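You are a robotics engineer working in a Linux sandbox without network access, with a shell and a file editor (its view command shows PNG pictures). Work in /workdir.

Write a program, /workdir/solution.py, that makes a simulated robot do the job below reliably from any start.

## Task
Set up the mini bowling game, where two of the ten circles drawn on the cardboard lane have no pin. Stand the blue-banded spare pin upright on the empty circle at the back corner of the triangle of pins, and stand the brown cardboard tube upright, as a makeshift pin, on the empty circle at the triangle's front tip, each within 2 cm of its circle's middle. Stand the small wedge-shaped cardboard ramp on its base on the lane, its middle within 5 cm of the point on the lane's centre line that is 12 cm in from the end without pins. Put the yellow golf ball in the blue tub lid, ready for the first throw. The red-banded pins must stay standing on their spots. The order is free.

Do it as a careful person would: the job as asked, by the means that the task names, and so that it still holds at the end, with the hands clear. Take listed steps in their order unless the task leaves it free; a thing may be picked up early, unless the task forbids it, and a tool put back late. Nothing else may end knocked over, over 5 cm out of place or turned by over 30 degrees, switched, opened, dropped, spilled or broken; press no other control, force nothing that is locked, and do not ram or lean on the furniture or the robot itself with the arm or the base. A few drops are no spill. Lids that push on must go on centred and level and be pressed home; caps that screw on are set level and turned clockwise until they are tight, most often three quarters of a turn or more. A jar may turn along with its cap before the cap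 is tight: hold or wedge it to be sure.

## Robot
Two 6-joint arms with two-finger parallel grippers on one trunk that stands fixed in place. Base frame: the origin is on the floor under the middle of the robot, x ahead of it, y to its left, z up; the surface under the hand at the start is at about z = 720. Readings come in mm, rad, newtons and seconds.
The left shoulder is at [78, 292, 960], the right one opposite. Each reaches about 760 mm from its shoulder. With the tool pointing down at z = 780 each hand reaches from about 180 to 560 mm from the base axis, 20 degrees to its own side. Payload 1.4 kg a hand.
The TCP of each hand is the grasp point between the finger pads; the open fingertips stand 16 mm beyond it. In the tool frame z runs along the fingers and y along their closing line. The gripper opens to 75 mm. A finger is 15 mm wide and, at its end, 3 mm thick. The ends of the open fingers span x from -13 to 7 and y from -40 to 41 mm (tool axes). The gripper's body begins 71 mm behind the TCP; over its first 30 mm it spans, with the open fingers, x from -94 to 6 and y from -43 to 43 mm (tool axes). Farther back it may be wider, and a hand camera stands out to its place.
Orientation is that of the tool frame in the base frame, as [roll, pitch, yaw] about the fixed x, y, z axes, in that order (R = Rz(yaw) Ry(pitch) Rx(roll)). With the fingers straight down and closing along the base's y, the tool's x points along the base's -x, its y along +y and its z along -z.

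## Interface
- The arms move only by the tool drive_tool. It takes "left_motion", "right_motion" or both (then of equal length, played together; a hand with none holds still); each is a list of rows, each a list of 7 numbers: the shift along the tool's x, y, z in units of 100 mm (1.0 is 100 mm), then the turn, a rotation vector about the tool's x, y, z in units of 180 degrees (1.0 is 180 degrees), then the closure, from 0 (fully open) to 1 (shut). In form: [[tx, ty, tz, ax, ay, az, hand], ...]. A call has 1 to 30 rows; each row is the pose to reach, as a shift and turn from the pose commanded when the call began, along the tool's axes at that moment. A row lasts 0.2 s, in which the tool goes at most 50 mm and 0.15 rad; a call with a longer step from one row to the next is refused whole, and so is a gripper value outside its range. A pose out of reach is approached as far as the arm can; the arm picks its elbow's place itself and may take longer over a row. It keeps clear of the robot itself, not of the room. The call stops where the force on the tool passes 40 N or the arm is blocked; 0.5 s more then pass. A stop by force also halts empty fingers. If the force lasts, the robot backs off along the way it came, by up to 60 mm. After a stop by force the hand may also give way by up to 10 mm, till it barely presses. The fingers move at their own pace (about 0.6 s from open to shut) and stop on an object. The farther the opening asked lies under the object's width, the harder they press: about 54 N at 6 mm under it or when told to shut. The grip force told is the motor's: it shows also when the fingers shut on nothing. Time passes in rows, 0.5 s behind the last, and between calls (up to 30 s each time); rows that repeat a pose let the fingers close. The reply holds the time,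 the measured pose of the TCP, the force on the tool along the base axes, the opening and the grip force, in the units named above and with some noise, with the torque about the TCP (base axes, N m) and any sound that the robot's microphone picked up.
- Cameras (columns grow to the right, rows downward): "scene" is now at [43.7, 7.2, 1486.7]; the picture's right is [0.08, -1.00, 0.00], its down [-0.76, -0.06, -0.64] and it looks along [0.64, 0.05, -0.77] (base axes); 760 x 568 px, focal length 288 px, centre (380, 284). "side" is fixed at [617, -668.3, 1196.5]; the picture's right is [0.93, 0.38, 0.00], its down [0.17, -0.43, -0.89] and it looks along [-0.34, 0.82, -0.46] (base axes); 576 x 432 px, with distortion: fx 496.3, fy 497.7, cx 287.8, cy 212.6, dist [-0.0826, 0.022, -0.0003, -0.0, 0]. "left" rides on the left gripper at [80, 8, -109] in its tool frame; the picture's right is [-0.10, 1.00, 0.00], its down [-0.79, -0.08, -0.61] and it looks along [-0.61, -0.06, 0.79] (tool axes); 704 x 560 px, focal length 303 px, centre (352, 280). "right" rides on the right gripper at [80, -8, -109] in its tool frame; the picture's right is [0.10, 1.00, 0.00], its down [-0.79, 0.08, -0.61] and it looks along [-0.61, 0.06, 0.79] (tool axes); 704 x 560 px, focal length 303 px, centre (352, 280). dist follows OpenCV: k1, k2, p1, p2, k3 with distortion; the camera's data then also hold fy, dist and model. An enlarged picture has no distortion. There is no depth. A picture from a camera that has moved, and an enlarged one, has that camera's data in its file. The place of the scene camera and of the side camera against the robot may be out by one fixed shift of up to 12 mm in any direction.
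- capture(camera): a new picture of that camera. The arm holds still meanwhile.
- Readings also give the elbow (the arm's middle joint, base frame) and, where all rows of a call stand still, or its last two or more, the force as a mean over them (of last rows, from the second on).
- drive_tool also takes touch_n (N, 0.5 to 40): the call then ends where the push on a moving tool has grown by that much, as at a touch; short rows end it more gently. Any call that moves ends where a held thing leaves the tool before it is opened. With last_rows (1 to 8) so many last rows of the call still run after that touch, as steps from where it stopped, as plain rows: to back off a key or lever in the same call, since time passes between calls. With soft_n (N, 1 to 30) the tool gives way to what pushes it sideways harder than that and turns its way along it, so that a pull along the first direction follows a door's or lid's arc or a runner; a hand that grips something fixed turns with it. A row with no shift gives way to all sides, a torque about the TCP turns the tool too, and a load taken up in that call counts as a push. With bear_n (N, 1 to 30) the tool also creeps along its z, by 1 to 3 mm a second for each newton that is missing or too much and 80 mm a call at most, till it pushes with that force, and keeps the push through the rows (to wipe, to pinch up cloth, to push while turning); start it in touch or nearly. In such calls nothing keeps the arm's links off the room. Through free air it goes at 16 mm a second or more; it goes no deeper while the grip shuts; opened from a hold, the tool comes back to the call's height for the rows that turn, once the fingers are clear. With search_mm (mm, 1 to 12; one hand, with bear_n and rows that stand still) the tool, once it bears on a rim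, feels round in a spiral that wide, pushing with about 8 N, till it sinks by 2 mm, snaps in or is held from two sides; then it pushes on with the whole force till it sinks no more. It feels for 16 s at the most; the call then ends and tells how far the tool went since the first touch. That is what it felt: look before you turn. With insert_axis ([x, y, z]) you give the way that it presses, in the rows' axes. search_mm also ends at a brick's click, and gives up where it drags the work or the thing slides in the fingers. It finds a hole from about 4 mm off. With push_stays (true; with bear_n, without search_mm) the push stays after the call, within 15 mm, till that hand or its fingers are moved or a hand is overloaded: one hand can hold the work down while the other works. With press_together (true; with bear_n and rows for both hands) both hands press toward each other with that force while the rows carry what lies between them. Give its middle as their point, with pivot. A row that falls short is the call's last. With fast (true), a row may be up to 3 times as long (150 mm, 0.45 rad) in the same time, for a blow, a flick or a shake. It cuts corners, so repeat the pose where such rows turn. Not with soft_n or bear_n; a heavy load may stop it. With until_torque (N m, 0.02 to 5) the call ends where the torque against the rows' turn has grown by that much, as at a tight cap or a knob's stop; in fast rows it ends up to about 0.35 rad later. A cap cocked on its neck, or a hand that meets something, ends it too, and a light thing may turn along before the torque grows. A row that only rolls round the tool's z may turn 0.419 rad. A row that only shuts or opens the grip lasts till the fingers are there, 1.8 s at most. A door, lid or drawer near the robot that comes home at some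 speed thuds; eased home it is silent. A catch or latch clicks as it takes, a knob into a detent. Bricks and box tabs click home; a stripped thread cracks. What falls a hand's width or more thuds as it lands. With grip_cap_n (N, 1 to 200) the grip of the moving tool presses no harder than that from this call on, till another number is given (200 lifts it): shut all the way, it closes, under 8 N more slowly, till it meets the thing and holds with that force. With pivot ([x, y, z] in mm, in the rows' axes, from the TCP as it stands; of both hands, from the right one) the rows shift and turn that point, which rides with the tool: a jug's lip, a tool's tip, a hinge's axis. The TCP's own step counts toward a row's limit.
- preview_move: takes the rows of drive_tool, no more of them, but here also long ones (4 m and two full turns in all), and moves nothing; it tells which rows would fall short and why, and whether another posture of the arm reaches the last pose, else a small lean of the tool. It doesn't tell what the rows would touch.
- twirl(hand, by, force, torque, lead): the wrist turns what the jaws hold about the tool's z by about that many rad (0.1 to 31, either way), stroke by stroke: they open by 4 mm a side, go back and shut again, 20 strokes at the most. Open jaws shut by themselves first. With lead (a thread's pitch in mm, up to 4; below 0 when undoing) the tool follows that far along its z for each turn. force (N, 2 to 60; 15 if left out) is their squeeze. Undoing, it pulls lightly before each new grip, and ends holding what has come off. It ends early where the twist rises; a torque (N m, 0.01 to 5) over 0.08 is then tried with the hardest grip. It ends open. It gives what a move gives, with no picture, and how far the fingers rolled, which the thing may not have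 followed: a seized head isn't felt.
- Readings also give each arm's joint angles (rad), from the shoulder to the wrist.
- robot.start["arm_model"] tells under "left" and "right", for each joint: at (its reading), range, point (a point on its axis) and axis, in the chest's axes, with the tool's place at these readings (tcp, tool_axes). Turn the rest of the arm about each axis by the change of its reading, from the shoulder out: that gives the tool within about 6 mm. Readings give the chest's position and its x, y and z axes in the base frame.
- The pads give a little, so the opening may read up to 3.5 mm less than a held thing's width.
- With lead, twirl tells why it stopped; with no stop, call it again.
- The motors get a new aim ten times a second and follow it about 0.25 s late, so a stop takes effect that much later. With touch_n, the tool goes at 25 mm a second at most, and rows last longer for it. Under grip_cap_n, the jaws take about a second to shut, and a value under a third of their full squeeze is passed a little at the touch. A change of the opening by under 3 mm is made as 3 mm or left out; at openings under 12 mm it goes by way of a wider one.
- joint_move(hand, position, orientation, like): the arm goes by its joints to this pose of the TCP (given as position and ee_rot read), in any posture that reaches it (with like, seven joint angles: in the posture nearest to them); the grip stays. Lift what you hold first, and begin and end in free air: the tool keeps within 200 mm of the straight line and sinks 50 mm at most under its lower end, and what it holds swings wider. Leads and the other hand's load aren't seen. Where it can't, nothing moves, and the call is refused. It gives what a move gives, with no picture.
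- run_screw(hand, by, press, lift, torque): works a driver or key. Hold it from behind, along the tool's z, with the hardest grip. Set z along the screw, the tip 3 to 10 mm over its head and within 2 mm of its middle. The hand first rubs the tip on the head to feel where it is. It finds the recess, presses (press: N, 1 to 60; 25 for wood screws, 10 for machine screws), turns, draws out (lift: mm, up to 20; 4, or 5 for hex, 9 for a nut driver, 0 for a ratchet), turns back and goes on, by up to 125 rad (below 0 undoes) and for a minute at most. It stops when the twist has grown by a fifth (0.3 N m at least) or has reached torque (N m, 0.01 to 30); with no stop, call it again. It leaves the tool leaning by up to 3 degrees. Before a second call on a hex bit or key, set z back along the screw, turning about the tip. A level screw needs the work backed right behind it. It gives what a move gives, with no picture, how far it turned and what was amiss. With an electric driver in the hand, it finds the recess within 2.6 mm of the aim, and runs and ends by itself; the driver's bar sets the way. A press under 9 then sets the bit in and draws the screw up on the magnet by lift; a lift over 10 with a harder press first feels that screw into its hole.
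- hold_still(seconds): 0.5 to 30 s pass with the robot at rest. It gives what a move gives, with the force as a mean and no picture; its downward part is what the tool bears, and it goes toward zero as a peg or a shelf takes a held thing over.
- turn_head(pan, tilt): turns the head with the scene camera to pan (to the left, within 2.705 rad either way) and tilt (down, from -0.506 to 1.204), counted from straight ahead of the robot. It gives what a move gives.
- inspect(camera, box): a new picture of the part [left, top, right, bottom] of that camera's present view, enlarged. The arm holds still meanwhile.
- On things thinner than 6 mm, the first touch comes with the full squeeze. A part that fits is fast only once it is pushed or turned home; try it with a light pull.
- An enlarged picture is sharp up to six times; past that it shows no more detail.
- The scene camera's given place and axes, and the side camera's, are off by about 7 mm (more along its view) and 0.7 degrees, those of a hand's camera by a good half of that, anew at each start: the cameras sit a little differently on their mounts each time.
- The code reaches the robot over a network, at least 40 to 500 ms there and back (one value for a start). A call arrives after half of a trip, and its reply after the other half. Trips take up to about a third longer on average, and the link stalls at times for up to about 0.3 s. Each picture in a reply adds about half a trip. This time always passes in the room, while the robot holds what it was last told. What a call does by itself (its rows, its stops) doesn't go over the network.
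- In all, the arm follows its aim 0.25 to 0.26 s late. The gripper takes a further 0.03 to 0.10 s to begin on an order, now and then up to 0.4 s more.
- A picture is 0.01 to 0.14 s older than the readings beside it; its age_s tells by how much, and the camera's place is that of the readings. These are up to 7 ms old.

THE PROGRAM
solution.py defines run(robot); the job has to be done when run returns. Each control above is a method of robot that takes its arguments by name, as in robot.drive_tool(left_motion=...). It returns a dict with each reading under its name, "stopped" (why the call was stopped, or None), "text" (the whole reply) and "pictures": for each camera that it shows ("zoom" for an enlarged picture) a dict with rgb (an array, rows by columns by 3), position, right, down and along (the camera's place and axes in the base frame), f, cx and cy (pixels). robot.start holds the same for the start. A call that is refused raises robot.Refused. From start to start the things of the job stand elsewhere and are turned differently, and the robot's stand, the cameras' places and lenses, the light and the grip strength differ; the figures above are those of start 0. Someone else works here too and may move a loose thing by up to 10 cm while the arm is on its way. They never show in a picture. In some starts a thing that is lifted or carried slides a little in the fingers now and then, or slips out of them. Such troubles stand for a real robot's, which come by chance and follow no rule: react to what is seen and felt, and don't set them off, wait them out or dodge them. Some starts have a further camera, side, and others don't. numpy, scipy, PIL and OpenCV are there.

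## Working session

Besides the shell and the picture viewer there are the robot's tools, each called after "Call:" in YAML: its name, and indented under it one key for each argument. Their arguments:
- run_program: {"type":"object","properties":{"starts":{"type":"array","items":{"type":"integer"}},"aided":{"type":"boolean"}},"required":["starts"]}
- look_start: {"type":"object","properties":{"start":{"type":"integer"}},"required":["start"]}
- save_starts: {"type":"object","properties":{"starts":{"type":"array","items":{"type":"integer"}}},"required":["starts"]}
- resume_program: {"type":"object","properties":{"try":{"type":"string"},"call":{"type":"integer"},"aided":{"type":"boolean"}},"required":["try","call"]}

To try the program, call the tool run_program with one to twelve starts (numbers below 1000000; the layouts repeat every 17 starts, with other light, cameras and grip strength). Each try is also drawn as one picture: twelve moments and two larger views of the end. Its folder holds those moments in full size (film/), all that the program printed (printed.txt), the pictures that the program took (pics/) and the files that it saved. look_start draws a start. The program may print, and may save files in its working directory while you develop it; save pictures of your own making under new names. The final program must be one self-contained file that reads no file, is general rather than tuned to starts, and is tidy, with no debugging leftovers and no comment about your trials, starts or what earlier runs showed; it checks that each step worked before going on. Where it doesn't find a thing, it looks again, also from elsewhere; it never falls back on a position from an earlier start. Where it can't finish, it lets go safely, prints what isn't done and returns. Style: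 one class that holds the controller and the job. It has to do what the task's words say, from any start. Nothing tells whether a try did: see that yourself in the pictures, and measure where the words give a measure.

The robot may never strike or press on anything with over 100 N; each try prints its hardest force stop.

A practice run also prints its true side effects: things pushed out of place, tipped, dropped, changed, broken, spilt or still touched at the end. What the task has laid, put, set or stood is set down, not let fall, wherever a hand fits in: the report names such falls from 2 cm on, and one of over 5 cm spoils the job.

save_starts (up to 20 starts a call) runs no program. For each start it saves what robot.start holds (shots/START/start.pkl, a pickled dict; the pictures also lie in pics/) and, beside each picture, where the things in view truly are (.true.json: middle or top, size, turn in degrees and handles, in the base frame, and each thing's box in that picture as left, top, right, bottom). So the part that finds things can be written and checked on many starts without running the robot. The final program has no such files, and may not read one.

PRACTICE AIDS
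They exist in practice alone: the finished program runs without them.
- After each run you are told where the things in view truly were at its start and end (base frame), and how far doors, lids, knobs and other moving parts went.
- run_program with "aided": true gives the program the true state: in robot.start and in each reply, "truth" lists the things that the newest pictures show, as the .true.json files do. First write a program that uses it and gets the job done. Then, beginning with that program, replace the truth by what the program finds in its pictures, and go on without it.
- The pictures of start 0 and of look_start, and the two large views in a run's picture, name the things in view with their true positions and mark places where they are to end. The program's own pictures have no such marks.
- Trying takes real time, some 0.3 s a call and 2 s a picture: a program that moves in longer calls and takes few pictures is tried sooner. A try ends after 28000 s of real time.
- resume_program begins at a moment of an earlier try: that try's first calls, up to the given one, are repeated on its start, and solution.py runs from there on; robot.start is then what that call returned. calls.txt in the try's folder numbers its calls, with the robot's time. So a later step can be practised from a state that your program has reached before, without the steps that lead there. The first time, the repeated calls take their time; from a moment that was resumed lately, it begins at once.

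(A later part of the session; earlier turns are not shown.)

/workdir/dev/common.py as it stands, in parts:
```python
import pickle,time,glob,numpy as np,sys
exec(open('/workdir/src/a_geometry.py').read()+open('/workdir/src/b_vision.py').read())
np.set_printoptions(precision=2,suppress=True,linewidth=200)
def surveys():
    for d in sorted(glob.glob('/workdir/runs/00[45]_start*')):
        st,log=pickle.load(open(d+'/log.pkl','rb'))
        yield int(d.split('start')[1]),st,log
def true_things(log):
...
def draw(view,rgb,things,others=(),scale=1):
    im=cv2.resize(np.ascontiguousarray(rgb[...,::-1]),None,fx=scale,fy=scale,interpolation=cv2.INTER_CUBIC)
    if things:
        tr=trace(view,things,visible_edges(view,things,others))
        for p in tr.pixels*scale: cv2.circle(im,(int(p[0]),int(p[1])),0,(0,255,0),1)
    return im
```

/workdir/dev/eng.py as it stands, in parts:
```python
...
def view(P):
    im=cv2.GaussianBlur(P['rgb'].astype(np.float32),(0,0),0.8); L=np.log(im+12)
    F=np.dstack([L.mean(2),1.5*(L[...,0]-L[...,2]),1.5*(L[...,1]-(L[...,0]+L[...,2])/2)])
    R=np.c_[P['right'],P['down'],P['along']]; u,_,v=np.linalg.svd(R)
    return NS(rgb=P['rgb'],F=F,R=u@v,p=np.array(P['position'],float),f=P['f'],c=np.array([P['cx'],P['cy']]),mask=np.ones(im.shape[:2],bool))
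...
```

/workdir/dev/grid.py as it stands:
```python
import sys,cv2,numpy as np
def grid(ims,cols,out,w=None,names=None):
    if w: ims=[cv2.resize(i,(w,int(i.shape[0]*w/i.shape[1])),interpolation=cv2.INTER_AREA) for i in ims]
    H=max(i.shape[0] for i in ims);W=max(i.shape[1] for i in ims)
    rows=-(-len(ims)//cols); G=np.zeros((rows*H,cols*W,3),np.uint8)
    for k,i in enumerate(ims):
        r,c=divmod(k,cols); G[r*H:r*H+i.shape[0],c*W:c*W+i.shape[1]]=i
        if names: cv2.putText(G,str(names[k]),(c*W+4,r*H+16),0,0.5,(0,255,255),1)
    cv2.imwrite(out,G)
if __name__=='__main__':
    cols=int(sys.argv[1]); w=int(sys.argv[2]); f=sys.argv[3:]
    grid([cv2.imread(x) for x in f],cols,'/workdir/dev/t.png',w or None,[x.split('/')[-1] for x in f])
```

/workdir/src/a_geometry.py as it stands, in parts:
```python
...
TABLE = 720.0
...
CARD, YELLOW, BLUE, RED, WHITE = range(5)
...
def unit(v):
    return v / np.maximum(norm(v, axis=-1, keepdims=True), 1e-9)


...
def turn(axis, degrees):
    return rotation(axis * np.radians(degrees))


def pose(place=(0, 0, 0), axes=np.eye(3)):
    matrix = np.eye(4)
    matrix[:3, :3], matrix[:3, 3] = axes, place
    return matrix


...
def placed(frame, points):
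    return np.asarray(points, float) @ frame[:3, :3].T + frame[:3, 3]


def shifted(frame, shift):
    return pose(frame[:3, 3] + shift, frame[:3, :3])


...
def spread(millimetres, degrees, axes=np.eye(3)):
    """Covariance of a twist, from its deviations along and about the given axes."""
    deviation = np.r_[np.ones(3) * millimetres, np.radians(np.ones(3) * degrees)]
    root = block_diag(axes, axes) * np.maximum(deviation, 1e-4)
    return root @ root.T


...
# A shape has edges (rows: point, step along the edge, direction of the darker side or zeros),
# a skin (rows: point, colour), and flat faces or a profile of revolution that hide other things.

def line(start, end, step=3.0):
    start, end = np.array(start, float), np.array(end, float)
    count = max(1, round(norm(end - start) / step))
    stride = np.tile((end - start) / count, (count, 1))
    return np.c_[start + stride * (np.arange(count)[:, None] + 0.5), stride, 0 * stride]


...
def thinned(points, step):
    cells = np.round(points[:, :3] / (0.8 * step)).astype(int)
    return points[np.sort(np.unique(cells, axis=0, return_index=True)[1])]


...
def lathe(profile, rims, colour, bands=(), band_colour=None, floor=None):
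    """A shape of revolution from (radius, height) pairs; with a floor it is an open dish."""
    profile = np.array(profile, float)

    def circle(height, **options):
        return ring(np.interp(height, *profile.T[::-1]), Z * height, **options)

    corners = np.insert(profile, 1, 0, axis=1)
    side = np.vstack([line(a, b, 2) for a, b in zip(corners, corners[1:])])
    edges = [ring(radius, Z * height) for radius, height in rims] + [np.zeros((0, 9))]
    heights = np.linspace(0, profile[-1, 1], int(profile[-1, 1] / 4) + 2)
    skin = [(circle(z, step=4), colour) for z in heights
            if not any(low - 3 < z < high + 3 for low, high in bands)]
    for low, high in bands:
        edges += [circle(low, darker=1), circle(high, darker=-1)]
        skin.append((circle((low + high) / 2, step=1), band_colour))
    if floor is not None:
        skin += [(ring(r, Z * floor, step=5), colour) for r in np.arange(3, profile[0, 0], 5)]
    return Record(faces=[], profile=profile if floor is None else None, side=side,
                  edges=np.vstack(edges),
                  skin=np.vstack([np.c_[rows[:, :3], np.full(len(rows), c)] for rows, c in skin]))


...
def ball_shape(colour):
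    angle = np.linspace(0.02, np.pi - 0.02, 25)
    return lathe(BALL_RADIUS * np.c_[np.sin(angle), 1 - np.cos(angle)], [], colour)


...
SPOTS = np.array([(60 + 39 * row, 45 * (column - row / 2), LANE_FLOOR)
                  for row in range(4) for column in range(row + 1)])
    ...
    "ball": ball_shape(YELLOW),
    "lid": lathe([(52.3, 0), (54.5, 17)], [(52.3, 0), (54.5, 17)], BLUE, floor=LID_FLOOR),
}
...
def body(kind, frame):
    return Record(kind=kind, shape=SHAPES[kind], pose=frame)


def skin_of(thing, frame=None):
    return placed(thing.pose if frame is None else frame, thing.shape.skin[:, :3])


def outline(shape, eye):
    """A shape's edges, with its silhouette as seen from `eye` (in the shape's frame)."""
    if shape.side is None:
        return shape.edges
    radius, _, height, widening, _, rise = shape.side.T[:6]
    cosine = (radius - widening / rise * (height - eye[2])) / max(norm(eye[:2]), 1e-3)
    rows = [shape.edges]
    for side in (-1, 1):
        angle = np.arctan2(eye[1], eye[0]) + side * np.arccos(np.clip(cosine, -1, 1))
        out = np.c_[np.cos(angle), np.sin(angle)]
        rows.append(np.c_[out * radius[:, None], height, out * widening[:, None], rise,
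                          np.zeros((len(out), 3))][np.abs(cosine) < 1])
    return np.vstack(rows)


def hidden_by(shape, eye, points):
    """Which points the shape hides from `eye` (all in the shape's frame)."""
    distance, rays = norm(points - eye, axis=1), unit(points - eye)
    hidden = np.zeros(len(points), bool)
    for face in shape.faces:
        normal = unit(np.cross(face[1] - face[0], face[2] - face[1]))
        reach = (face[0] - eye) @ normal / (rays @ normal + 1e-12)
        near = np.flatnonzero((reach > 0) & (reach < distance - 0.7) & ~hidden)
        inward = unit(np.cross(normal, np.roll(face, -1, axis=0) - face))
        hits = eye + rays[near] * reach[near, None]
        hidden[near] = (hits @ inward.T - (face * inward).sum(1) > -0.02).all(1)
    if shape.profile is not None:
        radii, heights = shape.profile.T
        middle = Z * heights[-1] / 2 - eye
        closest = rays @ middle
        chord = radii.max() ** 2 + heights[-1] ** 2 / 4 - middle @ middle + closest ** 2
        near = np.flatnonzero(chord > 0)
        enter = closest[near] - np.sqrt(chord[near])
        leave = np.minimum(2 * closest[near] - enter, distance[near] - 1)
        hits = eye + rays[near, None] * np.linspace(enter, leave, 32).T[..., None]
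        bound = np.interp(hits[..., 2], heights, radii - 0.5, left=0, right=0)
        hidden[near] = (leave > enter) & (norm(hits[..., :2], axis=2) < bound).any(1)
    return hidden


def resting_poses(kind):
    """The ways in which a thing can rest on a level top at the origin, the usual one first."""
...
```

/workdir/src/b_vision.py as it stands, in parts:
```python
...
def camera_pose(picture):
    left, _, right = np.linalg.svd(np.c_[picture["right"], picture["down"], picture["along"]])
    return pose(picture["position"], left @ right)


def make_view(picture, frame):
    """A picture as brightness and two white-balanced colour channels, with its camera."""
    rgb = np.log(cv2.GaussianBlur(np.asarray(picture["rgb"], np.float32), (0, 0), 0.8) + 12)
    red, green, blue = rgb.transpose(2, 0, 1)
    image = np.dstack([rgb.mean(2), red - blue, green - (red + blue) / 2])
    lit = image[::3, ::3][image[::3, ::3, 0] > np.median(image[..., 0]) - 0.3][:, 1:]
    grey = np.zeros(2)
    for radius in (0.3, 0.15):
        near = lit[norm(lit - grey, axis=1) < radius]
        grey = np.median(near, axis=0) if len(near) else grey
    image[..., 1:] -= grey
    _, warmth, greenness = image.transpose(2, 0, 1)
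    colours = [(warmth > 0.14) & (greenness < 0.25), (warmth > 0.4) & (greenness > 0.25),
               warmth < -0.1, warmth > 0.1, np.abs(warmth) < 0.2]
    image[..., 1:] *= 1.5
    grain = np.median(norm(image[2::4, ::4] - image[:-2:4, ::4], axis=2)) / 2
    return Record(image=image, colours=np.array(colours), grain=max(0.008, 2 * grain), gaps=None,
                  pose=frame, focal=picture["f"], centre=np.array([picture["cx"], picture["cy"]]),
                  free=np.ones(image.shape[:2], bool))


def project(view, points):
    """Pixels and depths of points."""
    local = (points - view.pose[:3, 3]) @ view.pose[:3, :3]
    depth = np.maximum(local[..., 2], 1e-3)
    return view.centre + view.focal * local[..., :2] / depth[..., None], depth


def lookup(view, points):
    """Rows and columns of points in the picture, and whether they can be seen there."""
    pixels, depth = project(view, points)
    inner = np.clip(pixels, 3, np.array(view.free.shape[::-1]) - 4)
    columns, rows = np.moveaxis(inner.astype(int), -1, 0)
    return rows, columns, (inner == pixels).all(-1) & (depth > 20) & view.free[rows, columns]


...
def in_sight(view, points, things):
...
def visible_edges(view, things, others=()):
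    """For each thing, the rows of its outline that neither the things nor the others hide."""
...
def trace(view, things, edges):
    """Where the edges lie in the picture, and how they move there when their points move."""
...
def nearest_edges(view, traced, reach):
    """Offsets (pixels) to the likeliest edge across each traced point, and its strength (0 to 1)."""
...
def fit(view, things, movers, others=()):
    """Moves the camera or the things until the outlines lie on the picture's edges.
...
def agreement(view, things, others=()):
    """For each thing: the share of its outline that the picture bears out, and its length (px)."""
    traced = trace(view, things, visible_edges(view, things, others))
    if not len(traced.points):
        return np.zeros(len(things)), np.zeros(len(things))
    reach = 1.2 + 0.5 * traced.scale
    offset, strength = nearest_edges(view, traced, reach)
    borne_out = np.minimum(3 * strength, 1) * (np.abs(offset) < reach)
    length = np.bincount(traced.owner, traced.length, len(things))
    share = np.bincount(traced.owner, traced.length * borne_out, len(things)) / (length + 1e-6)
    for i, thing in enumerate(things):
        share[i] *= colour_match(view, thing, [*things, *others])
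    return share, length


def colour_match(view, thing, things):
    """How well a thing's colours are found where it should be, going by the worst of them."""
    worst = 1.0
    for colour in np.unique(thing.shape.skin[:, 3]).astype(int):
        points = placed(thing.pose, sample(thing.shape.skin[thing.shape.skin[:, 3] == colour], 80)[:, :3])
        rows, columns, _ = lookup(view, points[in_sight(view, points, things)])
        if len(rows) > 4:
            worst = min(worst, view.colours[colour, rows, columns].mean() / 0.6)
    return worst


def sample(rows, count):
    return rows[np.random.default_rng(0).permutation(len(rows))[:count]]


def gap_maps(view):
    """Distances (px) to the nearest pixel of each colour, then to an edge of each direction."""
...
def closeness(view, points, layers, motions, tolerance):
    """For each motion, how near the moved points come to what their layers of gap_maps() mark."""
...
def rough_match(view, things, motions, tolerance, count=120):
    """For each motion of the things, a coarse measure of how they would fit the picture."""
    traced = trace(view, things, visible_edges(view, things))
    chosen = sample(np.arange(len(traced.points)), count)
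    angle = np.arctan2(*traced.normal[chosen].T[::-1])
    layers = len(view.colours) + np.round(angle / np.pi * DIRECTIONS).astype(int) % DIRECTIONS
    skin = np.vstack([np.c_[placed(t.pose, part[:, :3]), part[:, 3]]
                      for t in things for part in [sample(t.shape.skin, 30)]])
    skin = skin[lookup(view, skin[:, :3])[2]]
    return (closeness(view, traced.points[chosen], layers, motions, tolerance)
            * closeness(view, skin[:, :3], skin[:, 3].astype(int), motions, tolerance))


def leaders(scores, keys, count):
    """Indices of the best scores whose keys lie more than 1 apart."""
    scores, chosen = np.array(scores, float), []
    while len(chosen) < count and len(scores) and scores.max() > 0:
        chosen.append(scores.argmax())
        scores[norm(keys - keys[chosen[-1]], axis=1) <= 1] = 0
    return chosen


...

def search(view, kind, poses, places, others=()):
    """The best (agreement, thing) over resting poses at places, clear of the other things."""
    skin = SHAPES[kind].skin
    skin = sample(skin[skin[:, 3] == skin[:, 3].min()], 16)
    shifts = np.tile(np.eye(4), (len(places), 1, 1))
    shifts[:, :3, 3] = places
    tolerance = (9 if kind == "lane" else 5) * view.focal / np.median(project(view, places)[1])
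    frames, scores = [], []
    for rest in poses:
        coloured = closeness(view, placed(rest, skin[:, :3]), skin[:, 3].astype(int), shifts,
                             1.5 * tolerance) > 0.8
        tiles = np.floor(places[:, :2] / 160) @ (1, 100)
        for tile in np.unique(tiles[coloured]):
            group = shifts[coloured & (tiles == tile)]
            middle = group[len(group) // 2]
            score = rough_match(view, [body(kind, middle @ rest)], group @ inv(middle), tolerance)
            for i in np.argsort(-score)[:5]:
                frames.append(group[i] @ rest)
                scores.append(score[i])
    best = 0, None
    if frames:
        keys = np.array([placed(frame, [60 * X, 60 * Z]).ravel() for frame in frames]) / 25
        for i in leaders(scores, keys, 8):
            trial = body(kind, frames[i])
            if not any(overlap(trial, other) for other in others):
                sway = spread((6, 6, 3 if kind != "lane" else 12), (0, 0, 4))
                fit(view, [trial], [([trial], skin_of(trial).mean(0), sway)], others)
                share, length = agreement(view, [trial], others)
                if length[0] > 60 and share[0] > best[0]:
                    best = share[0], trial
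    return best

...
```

View /workdir/dev/t.png

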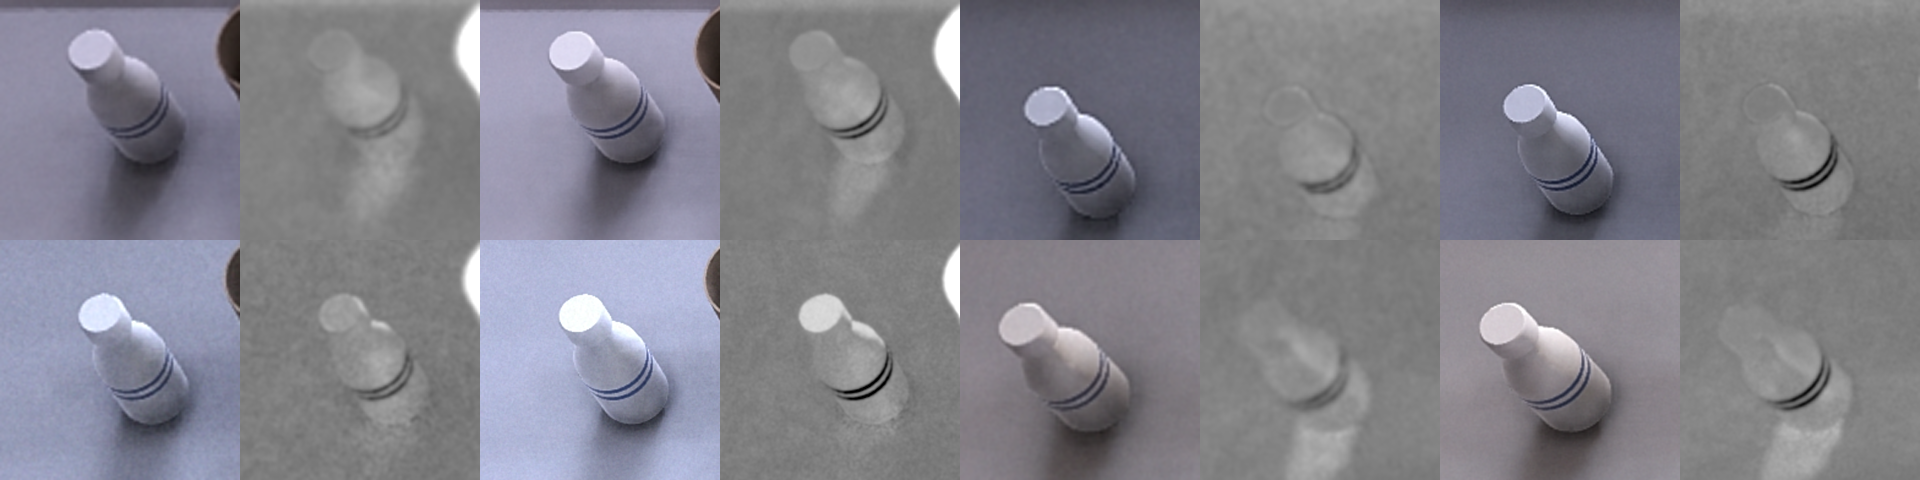

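```bash
cd /workdir; python - <<'E'
s=open('src/a_geometry.py').read()
s=s.replace('''    corners = np.insert(profile, 1, 0, axis=1)
    side = np.vstack([line(a, b, 2) for a, b in zip(corners, corners[1:])])
''','''    corners = np.insert(profile, 1, 0, axis=1)
    meridian = np.vstack([line(a, b, 2) for a, b in zip(corners, corners[1:])])
    meridian = np.stack([meridian[:, :3], unit(np.cross(Y, meridian[:, 3:6]))], axis=1)
    side = np.vstack([meridian @ turn(Z, angle) for angle in range(0, 360, 5)])
''')
old=s[s.index('    radius, _, height, widening'):s.index('def hidden_by')]
s=s.replace(old,'''    points, normals = shape.side.transpose(1, 0, 2)
    rays = unit(points - eye)
    rows = np.c_[rays * norm(eye), points, 2 * np.cross(normals, rays), 0 * points]
    return np.vstack([shape.edges, thinned(rows[np.abs((rays * normals).sum(1)) < 0.06], 2.5)[:, 3:]])


''')
s=s.replace('''# a skin (rows: point, colour), and flat faces or a profile of revolution that hide other things.''','''# a skin (rows: point, colour), and flat faces or a profile of revolution that hide other things.
# A round shape also has a side (points with their normals), from which its silhouette follows.''')
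s=s.replace('np.linspace(0.02, np.pi - 0.02, 25)','np.linspace(0.02, np.pi - 0.02, 35)')
s=s.replace('''    "lid": lathe''','''    "white ball": ball_shape(WHITE),
    "lid": lathe''')
open('src/a_geometry.py','w').write(s)

s=open('src/b_vision.py').read()
s=s.replace('''def make_view(picture, frame):''','''def stitched(tiles):
    """Enlarged pictures from one camera, blended into one picture."""
    focal = min(tile["f"] for tile in tiles)
    corners = np.array([[(np.array(corner) - (tile["cx"], tile["cy"])) * focal / tile["f"]
                         for corner in ((0, 0), tile["rgb"].shape[1::-1])] for tile in tiles])
    origin = corners[:, 0].min(0)
    size = tuple((corners[:, 1].max(0) - origin).astype(int))
    total = 0
    for tile, corner in zip(tiles, corners[:, 0]):
        weight = np.outer(*[np.bartlett(n + 2)[1:-1] for n in tile["rgb"].shape[:2]])
        layers = np.dstack([tile["rgb"] * weight[..., None], weight]).astype(np.float32)
        scale = focal / tile["f"]
        total += cv2.warpAffine(layers, np.c_[scale * np.eye(2), corner - origin + (scale - 1) / 2], size)
    return {**tiles[0], "rgb": total[..., :3] / np.maximum(total[..., 3:], 1e-9),
            "f": focal, "cx": -origin[0], "cy": -origin[1]}


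def make_view(picture, frame):''')
old=s[s.index('def colour_match'):s.index('def sample')]
s=s.replace(old,'''def visible_skin(view, thing, others=(), count=40):
    """Some visible points of each of a thing's colours, by colour."""
    patches = {}
    for colour in np.unique(thing.shape.skin[:, 3]).astype(int):
        points = sample(skin_of(thing)[thing.shape.skin[:, 3] == colour], 4 * count)
        points = points[in_sight(view, points, [thing, *others])][:count]
        if len(points) > 4:
            patches[colour] = points
    return patches


def colour_match(view, thing, others):
    """How well a thing's colours are found where it should be, going by the worst of them."""
    shares = [view.colours[(colour, *lookup(view, points)[:2])].mean() / 0.6
              for colour, points in visible_skin(view, thing, others).items()]
    return min([1.0, *shares])


''')
s=s.replace("colour_match(view, thing, [*things, *others])","colour_match(view, thing, [t for t in (*things, *others) if t is not thing])")
old=s[s.index("    skin = np.vstack([np.c_[placed(t.pose, part"):s.index('def leaders')]
s=s.replace(old,'''    skin = np.vstack([np.zeros((0, 4))] + [np.insert(points, 3, colour, axis=1) for thing in things
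                      for colour, points in visible_skin(view, thing, count=15).items()])
    return (closeness(view, traced.points[chosen], layers, motions, tolerance)
            * closeness(view, skin[:, :3], skin[:, 3].astype(int), motions, tolerance))


''')
old=s[s.index("def search("):s.index("    best = 0, None")]
s=s.replace(old,'''def search(view, kind, poses, places, others=()):
    """The best (agreement, thing) over resting poses at places, clear of the other things."""
    places = places[lookup(view, places + 20 * Z)[2]]
    if not len(places):
        return 0, None
    shifts = np.tile(np.eye(4), (len(places), 1, 1))
    shifts[:, :3, 3] = places
    tolerance = (9 if kind == "lane" else 5) * view.focal / np.median(project(view, places)[1])
    tiles = np.floor(places[:, :2] / 200) @ (1, 100)
    centre = places[norm(places - places.mean(0), axis=1).argmin()]
    frames, scores = [], []
    for rest in poses:
        coloured = np.ones(len(places), bool)
        for colour, points in visible_skin(view, body(kind, shifted(rest, centre)), count=24).items():
            coloured[coloured] = closeness(view, points - centre, colour, shifts[coloured],
                                           tolerance) > (0.85 if kind == "lane" else 0.7)
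        for tile in np.unique(tiles[coloured]):
            group = shifts[coloured & (tiles == tile)]
            middle = group[len(group) // 2]
            score = rough_match(view, [body(kind, middle @ rest)], group @ inv(middle), tolerance)
            for i in np.argsort(-score)[:5]:
                frames.append(group[i] @ rest)
                scores.append(score[i])
''')
s=s.replace("warmth < -0.1, warmth > 0.1","warmth < -0.07, warmth > 0.1")
open('src/b_vision.py','w').write(s)
E
cd dev; cat > t3.py <<'E'
from common import *
import grid
ims=[]
sel=[int(a) for a in sys.argv[1:]]
for s,st,log in surveys():
    if sel and s not in sel: continue
    T=true_things(log); t=time.time()
    P=stitched([log[i][3]['pictures']['zoom'] for i in (5,6,7,8)]); V=make_view(P,camera_pose(P)); gap_maps(V)
    out='%d (%.1fs)'%(s,time.time()-t)
    found=[]
    for kind in ('lane','ramp','tube','pin','ball','lid','white ball'):
        stp=12 if kind=='lane' else 6
        places=np.array(list(product(np.arange(170,800,stp),np.arange(-400,450,stp),[TABLE])),float)
        if found:
            loc=placed(inv(found[0].pose),places); places=places[(np.abs(loc[:,:2])>(255,115)).any(1)]
        t=time.time(); q,b=search(V,kind,resting_poses(kind)[0],places,found)
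        if b is None: out+=' | %s NONE'%kind; continue
        if kind=='lane':
            b.pose[2,3]=TABLE
            reds=[body('red pin',b.pose@pose(SPOTS[i])) for i in range(1,9)]
            c=b.pose[:3,3]
            tw,_=fit(V,[b,*reds],[([V],c,spread((1,1,14),(1,1,.1))),([b,*reds],c,spread((12,12,0),(0,0,2)))])
            off=b.pose[:3,3]-T['lane'][0]; off[2]=0
            F=pose(b.pose[:3,3],b.pose[:3,:3])@inv(pose([*T['lane'][0][:2],720],turn(Z,90)))
            sh=agreement(V,[b,*reds])[0]
            found+=[b,*reds]; out+=' lane %.2f>%.2f pins %.2f %.0fs'%(q,sh[0],sh[1:].min(),time.time()-t)
            continue
        found.append(b)
        e=placed(inv(F),b.pose[:3,3])-[*T[kind.split()[0]][0][:2],720]
        out+=' | %s %.2f (%.0f %.0f %.0f) %.0fs'%(kind[:4],q,*e,time.time()-t)
    print(out,flush=True)
    if len(ims)<1: ims.append(draw(V,P['rgb'].astype(np.uint8),found))
grid.grid(ims,1,'t.png')
E
python t3.py
```

```text
1 (2.0s) lane 0.91>0.93 pins 0.46 5s | ramp 0.97 (-1 0 1) 8s | tube 0.96 (-0 1 1) 1s | pin 0.90 (-1 -0 1) 0s | ball 1.00 (-0 0 -1) 0s | lid 0.86 (-1 1 1) 0s | whit 1.00 (-1 1 1) 1s
2 (0.9s) lane 0.79>0.91 pins 0.76 7s | ramp 0.99 (-0 0 -1) 9s | tube 0.95 (-0 0 1) 1s | pin 0.86 (-1 -0 1) 1s | ball 0.92 (1 -0 -1) 0s | lid 0.36 (7 1 0) 0s | whit 0.95 (-1 1 0) 1s
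11 (1.1s) lane 0.74>0.90 pins 0.71 5s | ramp 0.96 (0 0 -1) 8s | tube 0.97 (-1 0 2) 1s | pin 0.89 (-1 -1 1) 0s | ball 0.75 (-1 -0 -0) 0s | lid 0.83 (-1 1 1) 0s | whit 1.00 (-1 1 1) 1s
13 (0.7s) lane 0.81>0.82 pins 0.79 4s | ramp 0.89 (-1 0 0) 8s | tube 0.98 (-0 1 0) 1s | pin 0.84 (-1 -0 1) 1s | ball 0.69 (1 0 -0) 0s | lid 0.83 (-2 1 1) 1s | whit 1.00 (-1 1 1) 1s
15 (1.0s) lane 0.87>0.87 pins 0.77 6s | ramp 0.93 (-0 0 -1) 6s | tube 0.96 (-0 0 0) 1s | pin 0.86 (-1 -0 0) 1s | ball 0.73 (1 0 -0) 0s | lid 0.85 (-2 1 2) 0s | whit 1.00 (-1 0 0) 1s
3 (1.0s) lane 0.84>0.86 pins 0.77 8s | ramp 0.94 (0 0 -0) 9s | tube 0.92 (0 1 -0) 1s | pin 0.69 (-1 -1 1) 1s | ball 0.66 (-1 1 -0) 0s | lid 0.84 (-2 1 1) 0s | whit 1.00 (-1 1 1) 1s
4 (1.2s) lane 0.92>0.94 pins 0.44 8s | ramp 0.98 (-1 1 2) 9s | tube 0.98 (-1 0 2) 1s | pin 0.66 (-1 -0 1) 1s | ball 0.88 (-0 0 -0) 0s | lid 0.84 (-2 1 2) 0s | whit 0.98 (-1 1 1) 1s
5 (1.3s) lane 0.89>0.90 pins 0.78 9s | ramp 0.98 (-1 1 1) 12s | tube 0.95 (-0 1 0) 1s | pin 0.87 (-1 -0 1) 1s | ball 0.70 (-1 0 -0) 0s | lid 0.83 (-2 1 1) 0s | whit 1.00 (-1 1 1) 1s
6 (1.6s) lane 0.88>0.88 pins 0.79 10s | ramp 0.95 (-1 1 1) 11s | tube 0.95 (-0 1 0) 1s | pin 0.80 (-1 -1 1) 1s | ball 0.96 (1 -0 -0) 0s | lid 0.82 (-1 1 1) 0s | whit 1.00 (-1 1 1) 1s
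7 (0.7s) lane 0.88>0.92 pins 0.78 9s | ramp 0.92 (0 0 -1) 10s | tube 0.94 (-0 0 1) 1s | pin 0.82 (-1 -0 0) 1s | ball 0.87 (-0 1 -1) 0s | lid 0.88 (-1 1 1) 0s | whit 1.00 (-1 1 1) 1s
8 (1.3s) lane 0.86>0.88 pins 0.79 8s | ramp 0.96 (-1 1 2) 9s | tube 0.94 (-0 0 0) 1s | pin 0.71 (-1 -0 1) 1s | ball 0.88 (0 1 -1) 0s | lid 0.86 (-1 1 1) 0s | whit 1.00 (-1 1 0) 1s
9 (1.2s) lane 0.88>0.90 pins 0.75 10s | ramp 0.92 (1 -0 -2) 10s | tube 0.91 (-0 0 1) 1s | pin 0.73 (-1 -1 1) 1s | ball 0.63 (-1 0 -1) 0s | lid 0.62 (-1 1 0) 0s | whit 1.00 (-1 1 1) 1s
```

View /workdir/dev/t.png

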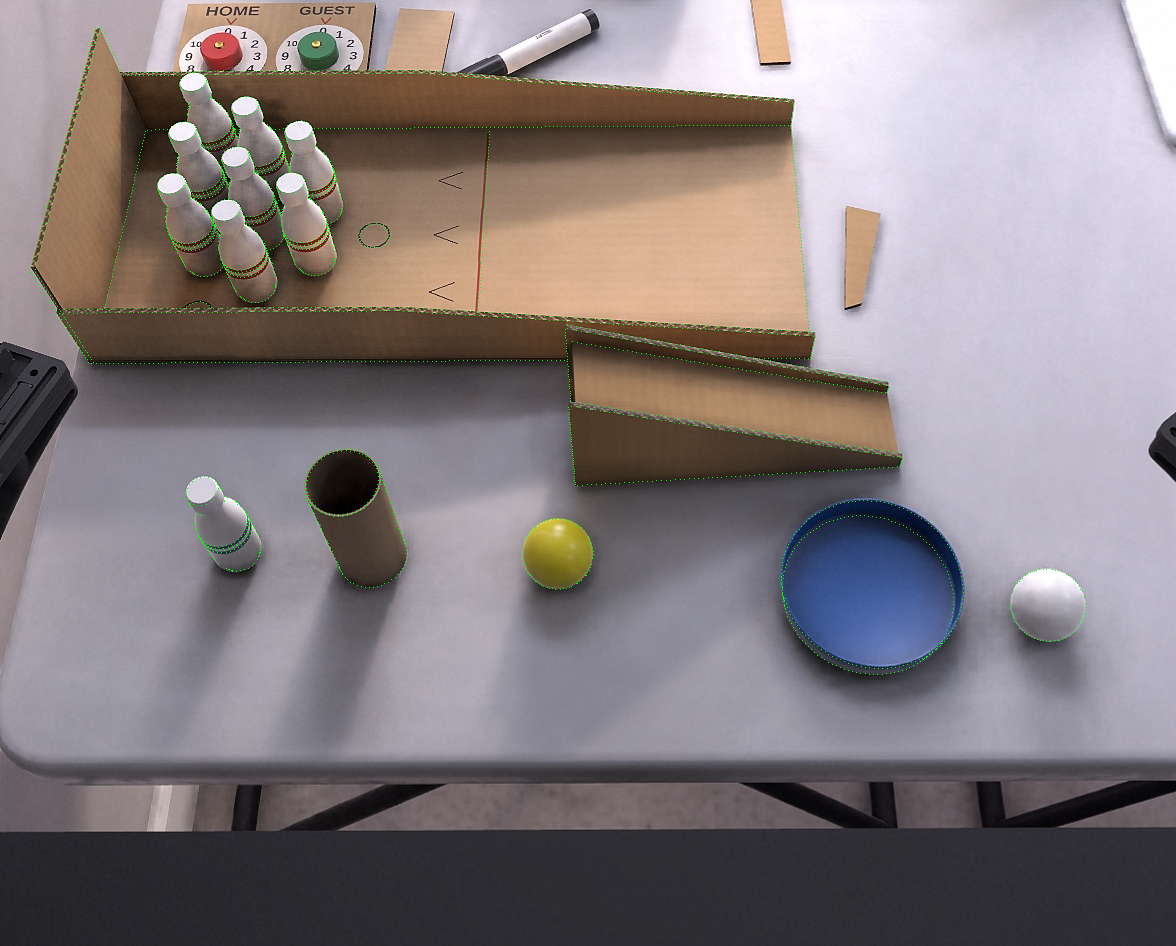

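```bash
cd /workdir/dev; cat > t4.py <<'E'
from common import *
import grid
ims=[]
for s,st,log in surveys():
    if s not in (2,3,9,13): continue
    T=true_things(log)
    P=stitched([log[i][3]['pictures']['zoom'] for i in (5,6,7,8)]); V=make_view(P,camera_pose(P))
    places=np.array(list(product(np.arange(170,800,6),np.arange(-400,450,6),[TABLE])),float)
    for kind in ('ball','lid'):
        q,b=search(V,kind,resting_poses(kind)[0],places,[])
        tr=trace(V,[b],visible_edges(V,[b])); off,stg=nearest_edges(V,tr,1.2+.5*tr.scale)
        c=project(V,skin_of(b).mean(0))[0]
        if kind=='ball': print(s,q,np.percentile(off*np.sign(((tr.pixels-c)*tr.normal).sum(1)),[10,50,90]),np.percentile(stg,[10,50]))
        im=draw(V,P['rgb'].astype(np.uint8),[b],scale=2); u,v=(c*2).astype(int); r=200 if kind=='lid' else 100
        ims.append(cv2.resize(im[v-r:v+r,u-r:u+r],(400,400)))
grid.grid(ims,4,'t.png')
E
python t4.py
```

```text
2 0.9999999959162827 [-0.82 -0.17  0.04] [1. 1.]
13 0.6389199642088 [-2.69 -1.14  0.09] [1. 1.]
3 0.8918015085234925 [-1.95 -0.86 -0.09] [1. 1.]
9 0.9166666626496565 [-1.76 -0.74  0.19] [1. 1.]
```

View /workdir/dev/t.png

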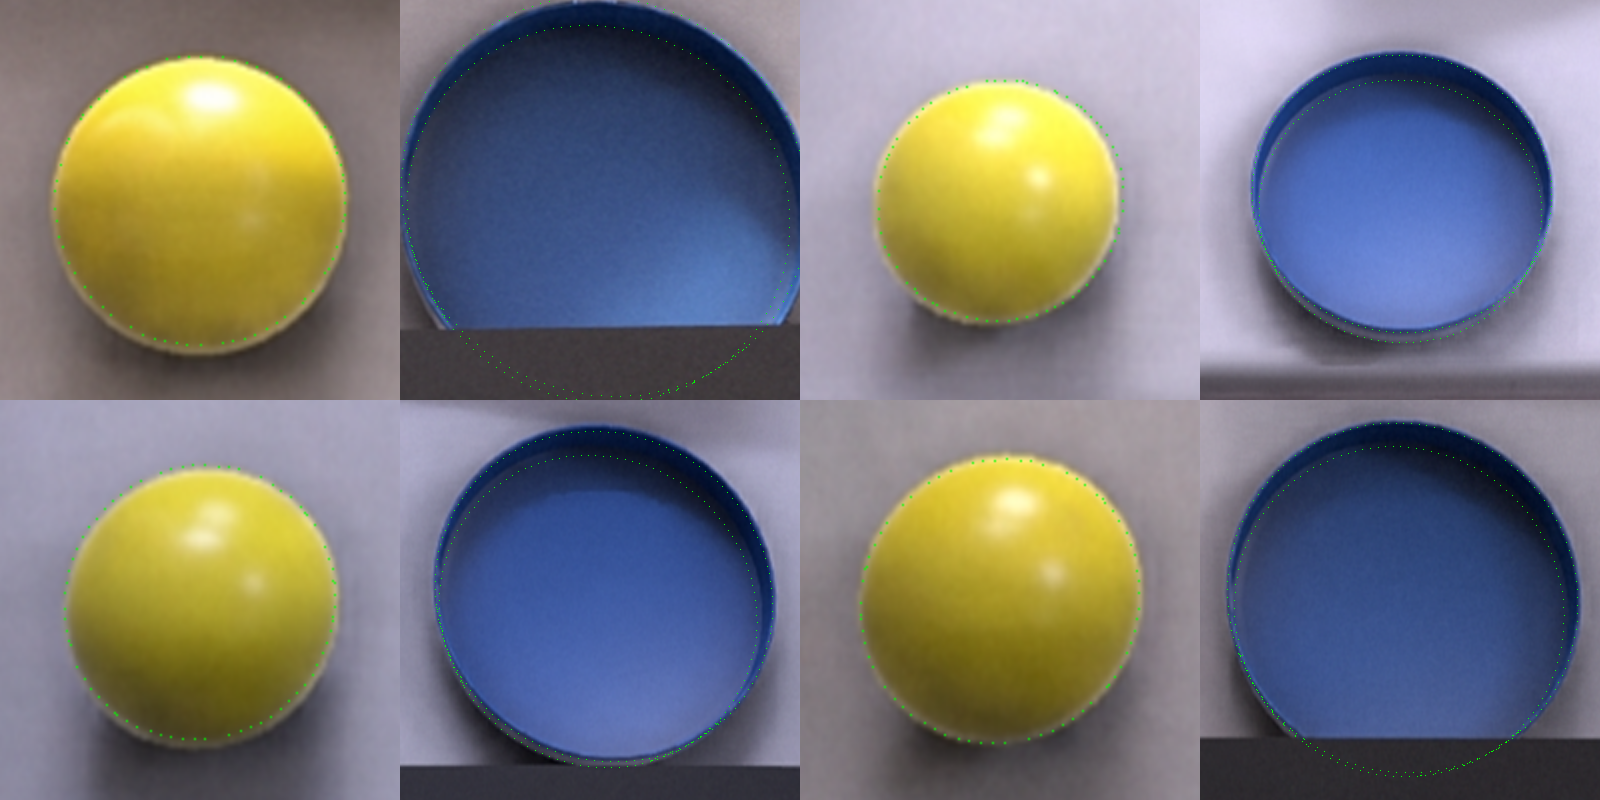

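```bash
cd /workdir/dev; python -c "
import pickle,numpy as np
st,log=pickle.load(open('../runs/005_start3/log.pkl','rb'))
print(st.keys()); print(st['arm_model']['left']); print(log[0][3]['text']); print(log[1][3]['left_joint angles'],log[1][3]['right_joint angles'])
print({k:v for k,v in log[2][3].items() if k not in('text','truth','pictures')}, log[2][3]['pictures'].keys())
"; tail -3 ../runs/003_start0/printed.txt | cut -c1-900; cat beam.py | tail -15
```

```text
dict_keys(['stopped', 'text', 'clock', 'left_position', 'left_ee_rot', 'left_force', 'left_torque', 'left_width', 'left_finger_force', 'left_joint angles', 'left_elbow', 'right_position', 'right_ee_rot', 'right_force', 'right_torque', 'right_width', 'right_finger_force', 'right_joint angles', 'right_elbow', 'chest position', 'chest axes', 'head pan, tilt', 'truth', 'pictures', 'arm_model'])
{'at': [-0.16057, 0.52046, 0.0, 1.40691, 1.21143, 1.56765, -0.1693], 'range': [[-2.58309, 3.01942], [-1.53589, 2.05949], [0.0, 0.0], [0.03491, 3.05433], [-1.53589, 1.53589], [0.03491, 3.10669], [-2.05949, 2.05949]], 'point': [[60.0, 300.0, -40.9], [79.7, 303.2, 0.0], [79.7, 303.2, 0.0], [209.3, 324.2, 229.1], [456.6, 364.2, 199.8], [495.8, 370.6, 125.9], [457.0, 364.2, 90.5]], 'axis': [[0.0, 0.0, -1.0], [-0.1599, 0.9871, 0.0], [0.0, 0.0, 0.0], [-0.1599, 0.9871, 0.0], [-0.1599, 0.9871, 0.0], [0.9871, 0.1599, 0.0028], [-0.0033, 0.0026, 1.0]], 'slides': [False, False, False, False, False, False, False], 'tcp': [413.4, 364.3, -40.7], 'tool_axes': [[-1.0, 0.0086, -0.0033], [0.0086, 1.0, -0.0025], [0.0033, -0.0026, -1.0]]}
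clock: 2.5
left_position: [192.2, 351.2, 989.8]
left_ee_rot: [3.14, 0.007, 2.794]
left_force: [1.5, -1.9, 1.2]
left_torque: [0.0, -0.02, 0.08]
left_width: 75.0
left_finger_force: 0.1
left_joint angles: [-0.208, -0.37, 0.0, 2.086, 1.421, 1.569, -0.553]
left_elbow: [-13.9, 284.0, 1206.1]
right_position: [330.2, -52.7, 919.1]
right_ee_rot: [-3.14, 0.005, -3.137]
right_force: [1.0, 0.4, -0.8]
right_torque: [-0.01, 0.03, -0.02]
right_width: 75.0
right_finger_force: 0.1
right_joint angles: [0.67, 0.511, 0.0, 1.422, 1.206, 1.576, 0.665]
right_elbow: [177.2, -207.1, 1190.1]
left joints allow a turn about the tool's z of: [1.396, -2.793]
chest position: [0.0, 0.1, 959.8]
chest axes: [[1.0, 0.0, 0.0], [0.0, 1.0, 0.0], [0.0, 0.0, 1.0]]
head pan, tilt: [0.091, 1.201]
[-0.208, -0.372, 0.0, 2.086, 1.421, 1.569, -0.553] [-0.131, -0.405, 0.0, 2.1, 1.443, 1.578, -0.827]
{'stopped': None, 'clock': 6.9, 'left_position': [192.0, 351.1, 989.7], 'left_ee_rot': [3.14, 0.007, 2.796], 'left_force': [1.8, -1.1, 0.7], 'left_torque': [-0.01, -0.02, 0.0], 'left_width': 75.0, 'left_finger_force': 0.1, 'left_joint angles': [-0.208, -0.372, 0.0, 2.086, 1.421, 1.569, -0.553], 'left_elbow': [-13.9, 284.0, 1206.1], 'right_position': [192.2, -351.3, 991.5], 'right_ee_rot': [-3.135, -0.004, -2.445], 'right_force': [1.7, 0.0, 0.8], 'right_torque': [-0.04, -0.05, -0.04], 'right_width': 75.0, 'right_finger_force': 0.0, 'right_joint angles': [-0.133, -0.405, 0.0, 2.1, 1.443, 1.578, -0.827], 'right_elbow': [-22.9, -288.9, 1203.0], 'chest position': [0.0, 0.1, 959.8], 'chest axes': [[1.0, 0.0, 0.0], [0.0, 1.0, 0.0], [0.0, 0.0, 1.0]], 'head pan, tilt': [-0.002, 1.052]} dict_keys([])
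left [598. 184. 873.] err [ 1.5 -1.2  2.3] [-0.  -0.3  0.3] None [3.2, -1.1, -0.1] [] 69.9
   -> miss [ 2.7 -0.4  5.7]
{'stopped': None, 'text': 'left hand would fall short: row 1 (row 1: the arm is stretched; short by 47.0 mm and 0.0 rad; no clear posture reaches the last pose from here; it does with the tool turned by [-0.087, -0.524, 0.0] rad about the base axes)', 'left hand would fall short': 'row 1 (row 1: the arm is stretched; short by 47.0 mm and 0.0 rad; no clear posture reaches the last pose from here; it does with the tool turned by [-0.087, -0.524, 0.0] rad about the base axes)', 'pictures': {}}
from f3 import *
st=pickle.load(open('../shots/2/start.pkl','rb'))['pictures']; B=world(sh,**truth(2))
P=st['side']; K=np.array([[P['f'],0,P['cx']],[0,P['fy'],P['cy']],[0,0,1]]); K2=K.copy(); K2[1,1]=P['f']
P['rgb']=cv2.undistort(P['rgb'],K,P['dist'],None,K2); Vs=[]
for c in ('side','scene'):
    V=view(st[c]); x,t,S,off,w=fitcam(V,B,np.array([500,100,740.]),(10,8,6,4,3,2,2,1.5,1.5,1),sp=20,sr=.02); print(c,x,np.mean((w>.2)&(abs(off)<1.2))); Vs.append(V)
ims=[]
for V in Vs:
    im=np.ascontiguousarray(V.rgb[...,::-1]).copy()
    for x,z,col in [(160,880,(0,255,0)),(160,810,(0,255,255)),(-40,880,(0,0,255))]:
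        for y in range(-440,441,20):
            u=project(V,np.array([x,y,z]))[0]; cv2.circle(im,(int(u[0]),int(u[1])),1,col,-1)
    ims.append(im)
from grid import grid
grid([cv2.resize(ims[0][130:260,110:500],None,fx=2,fy=2),ims[1][260:540]],1,'t.png')
```

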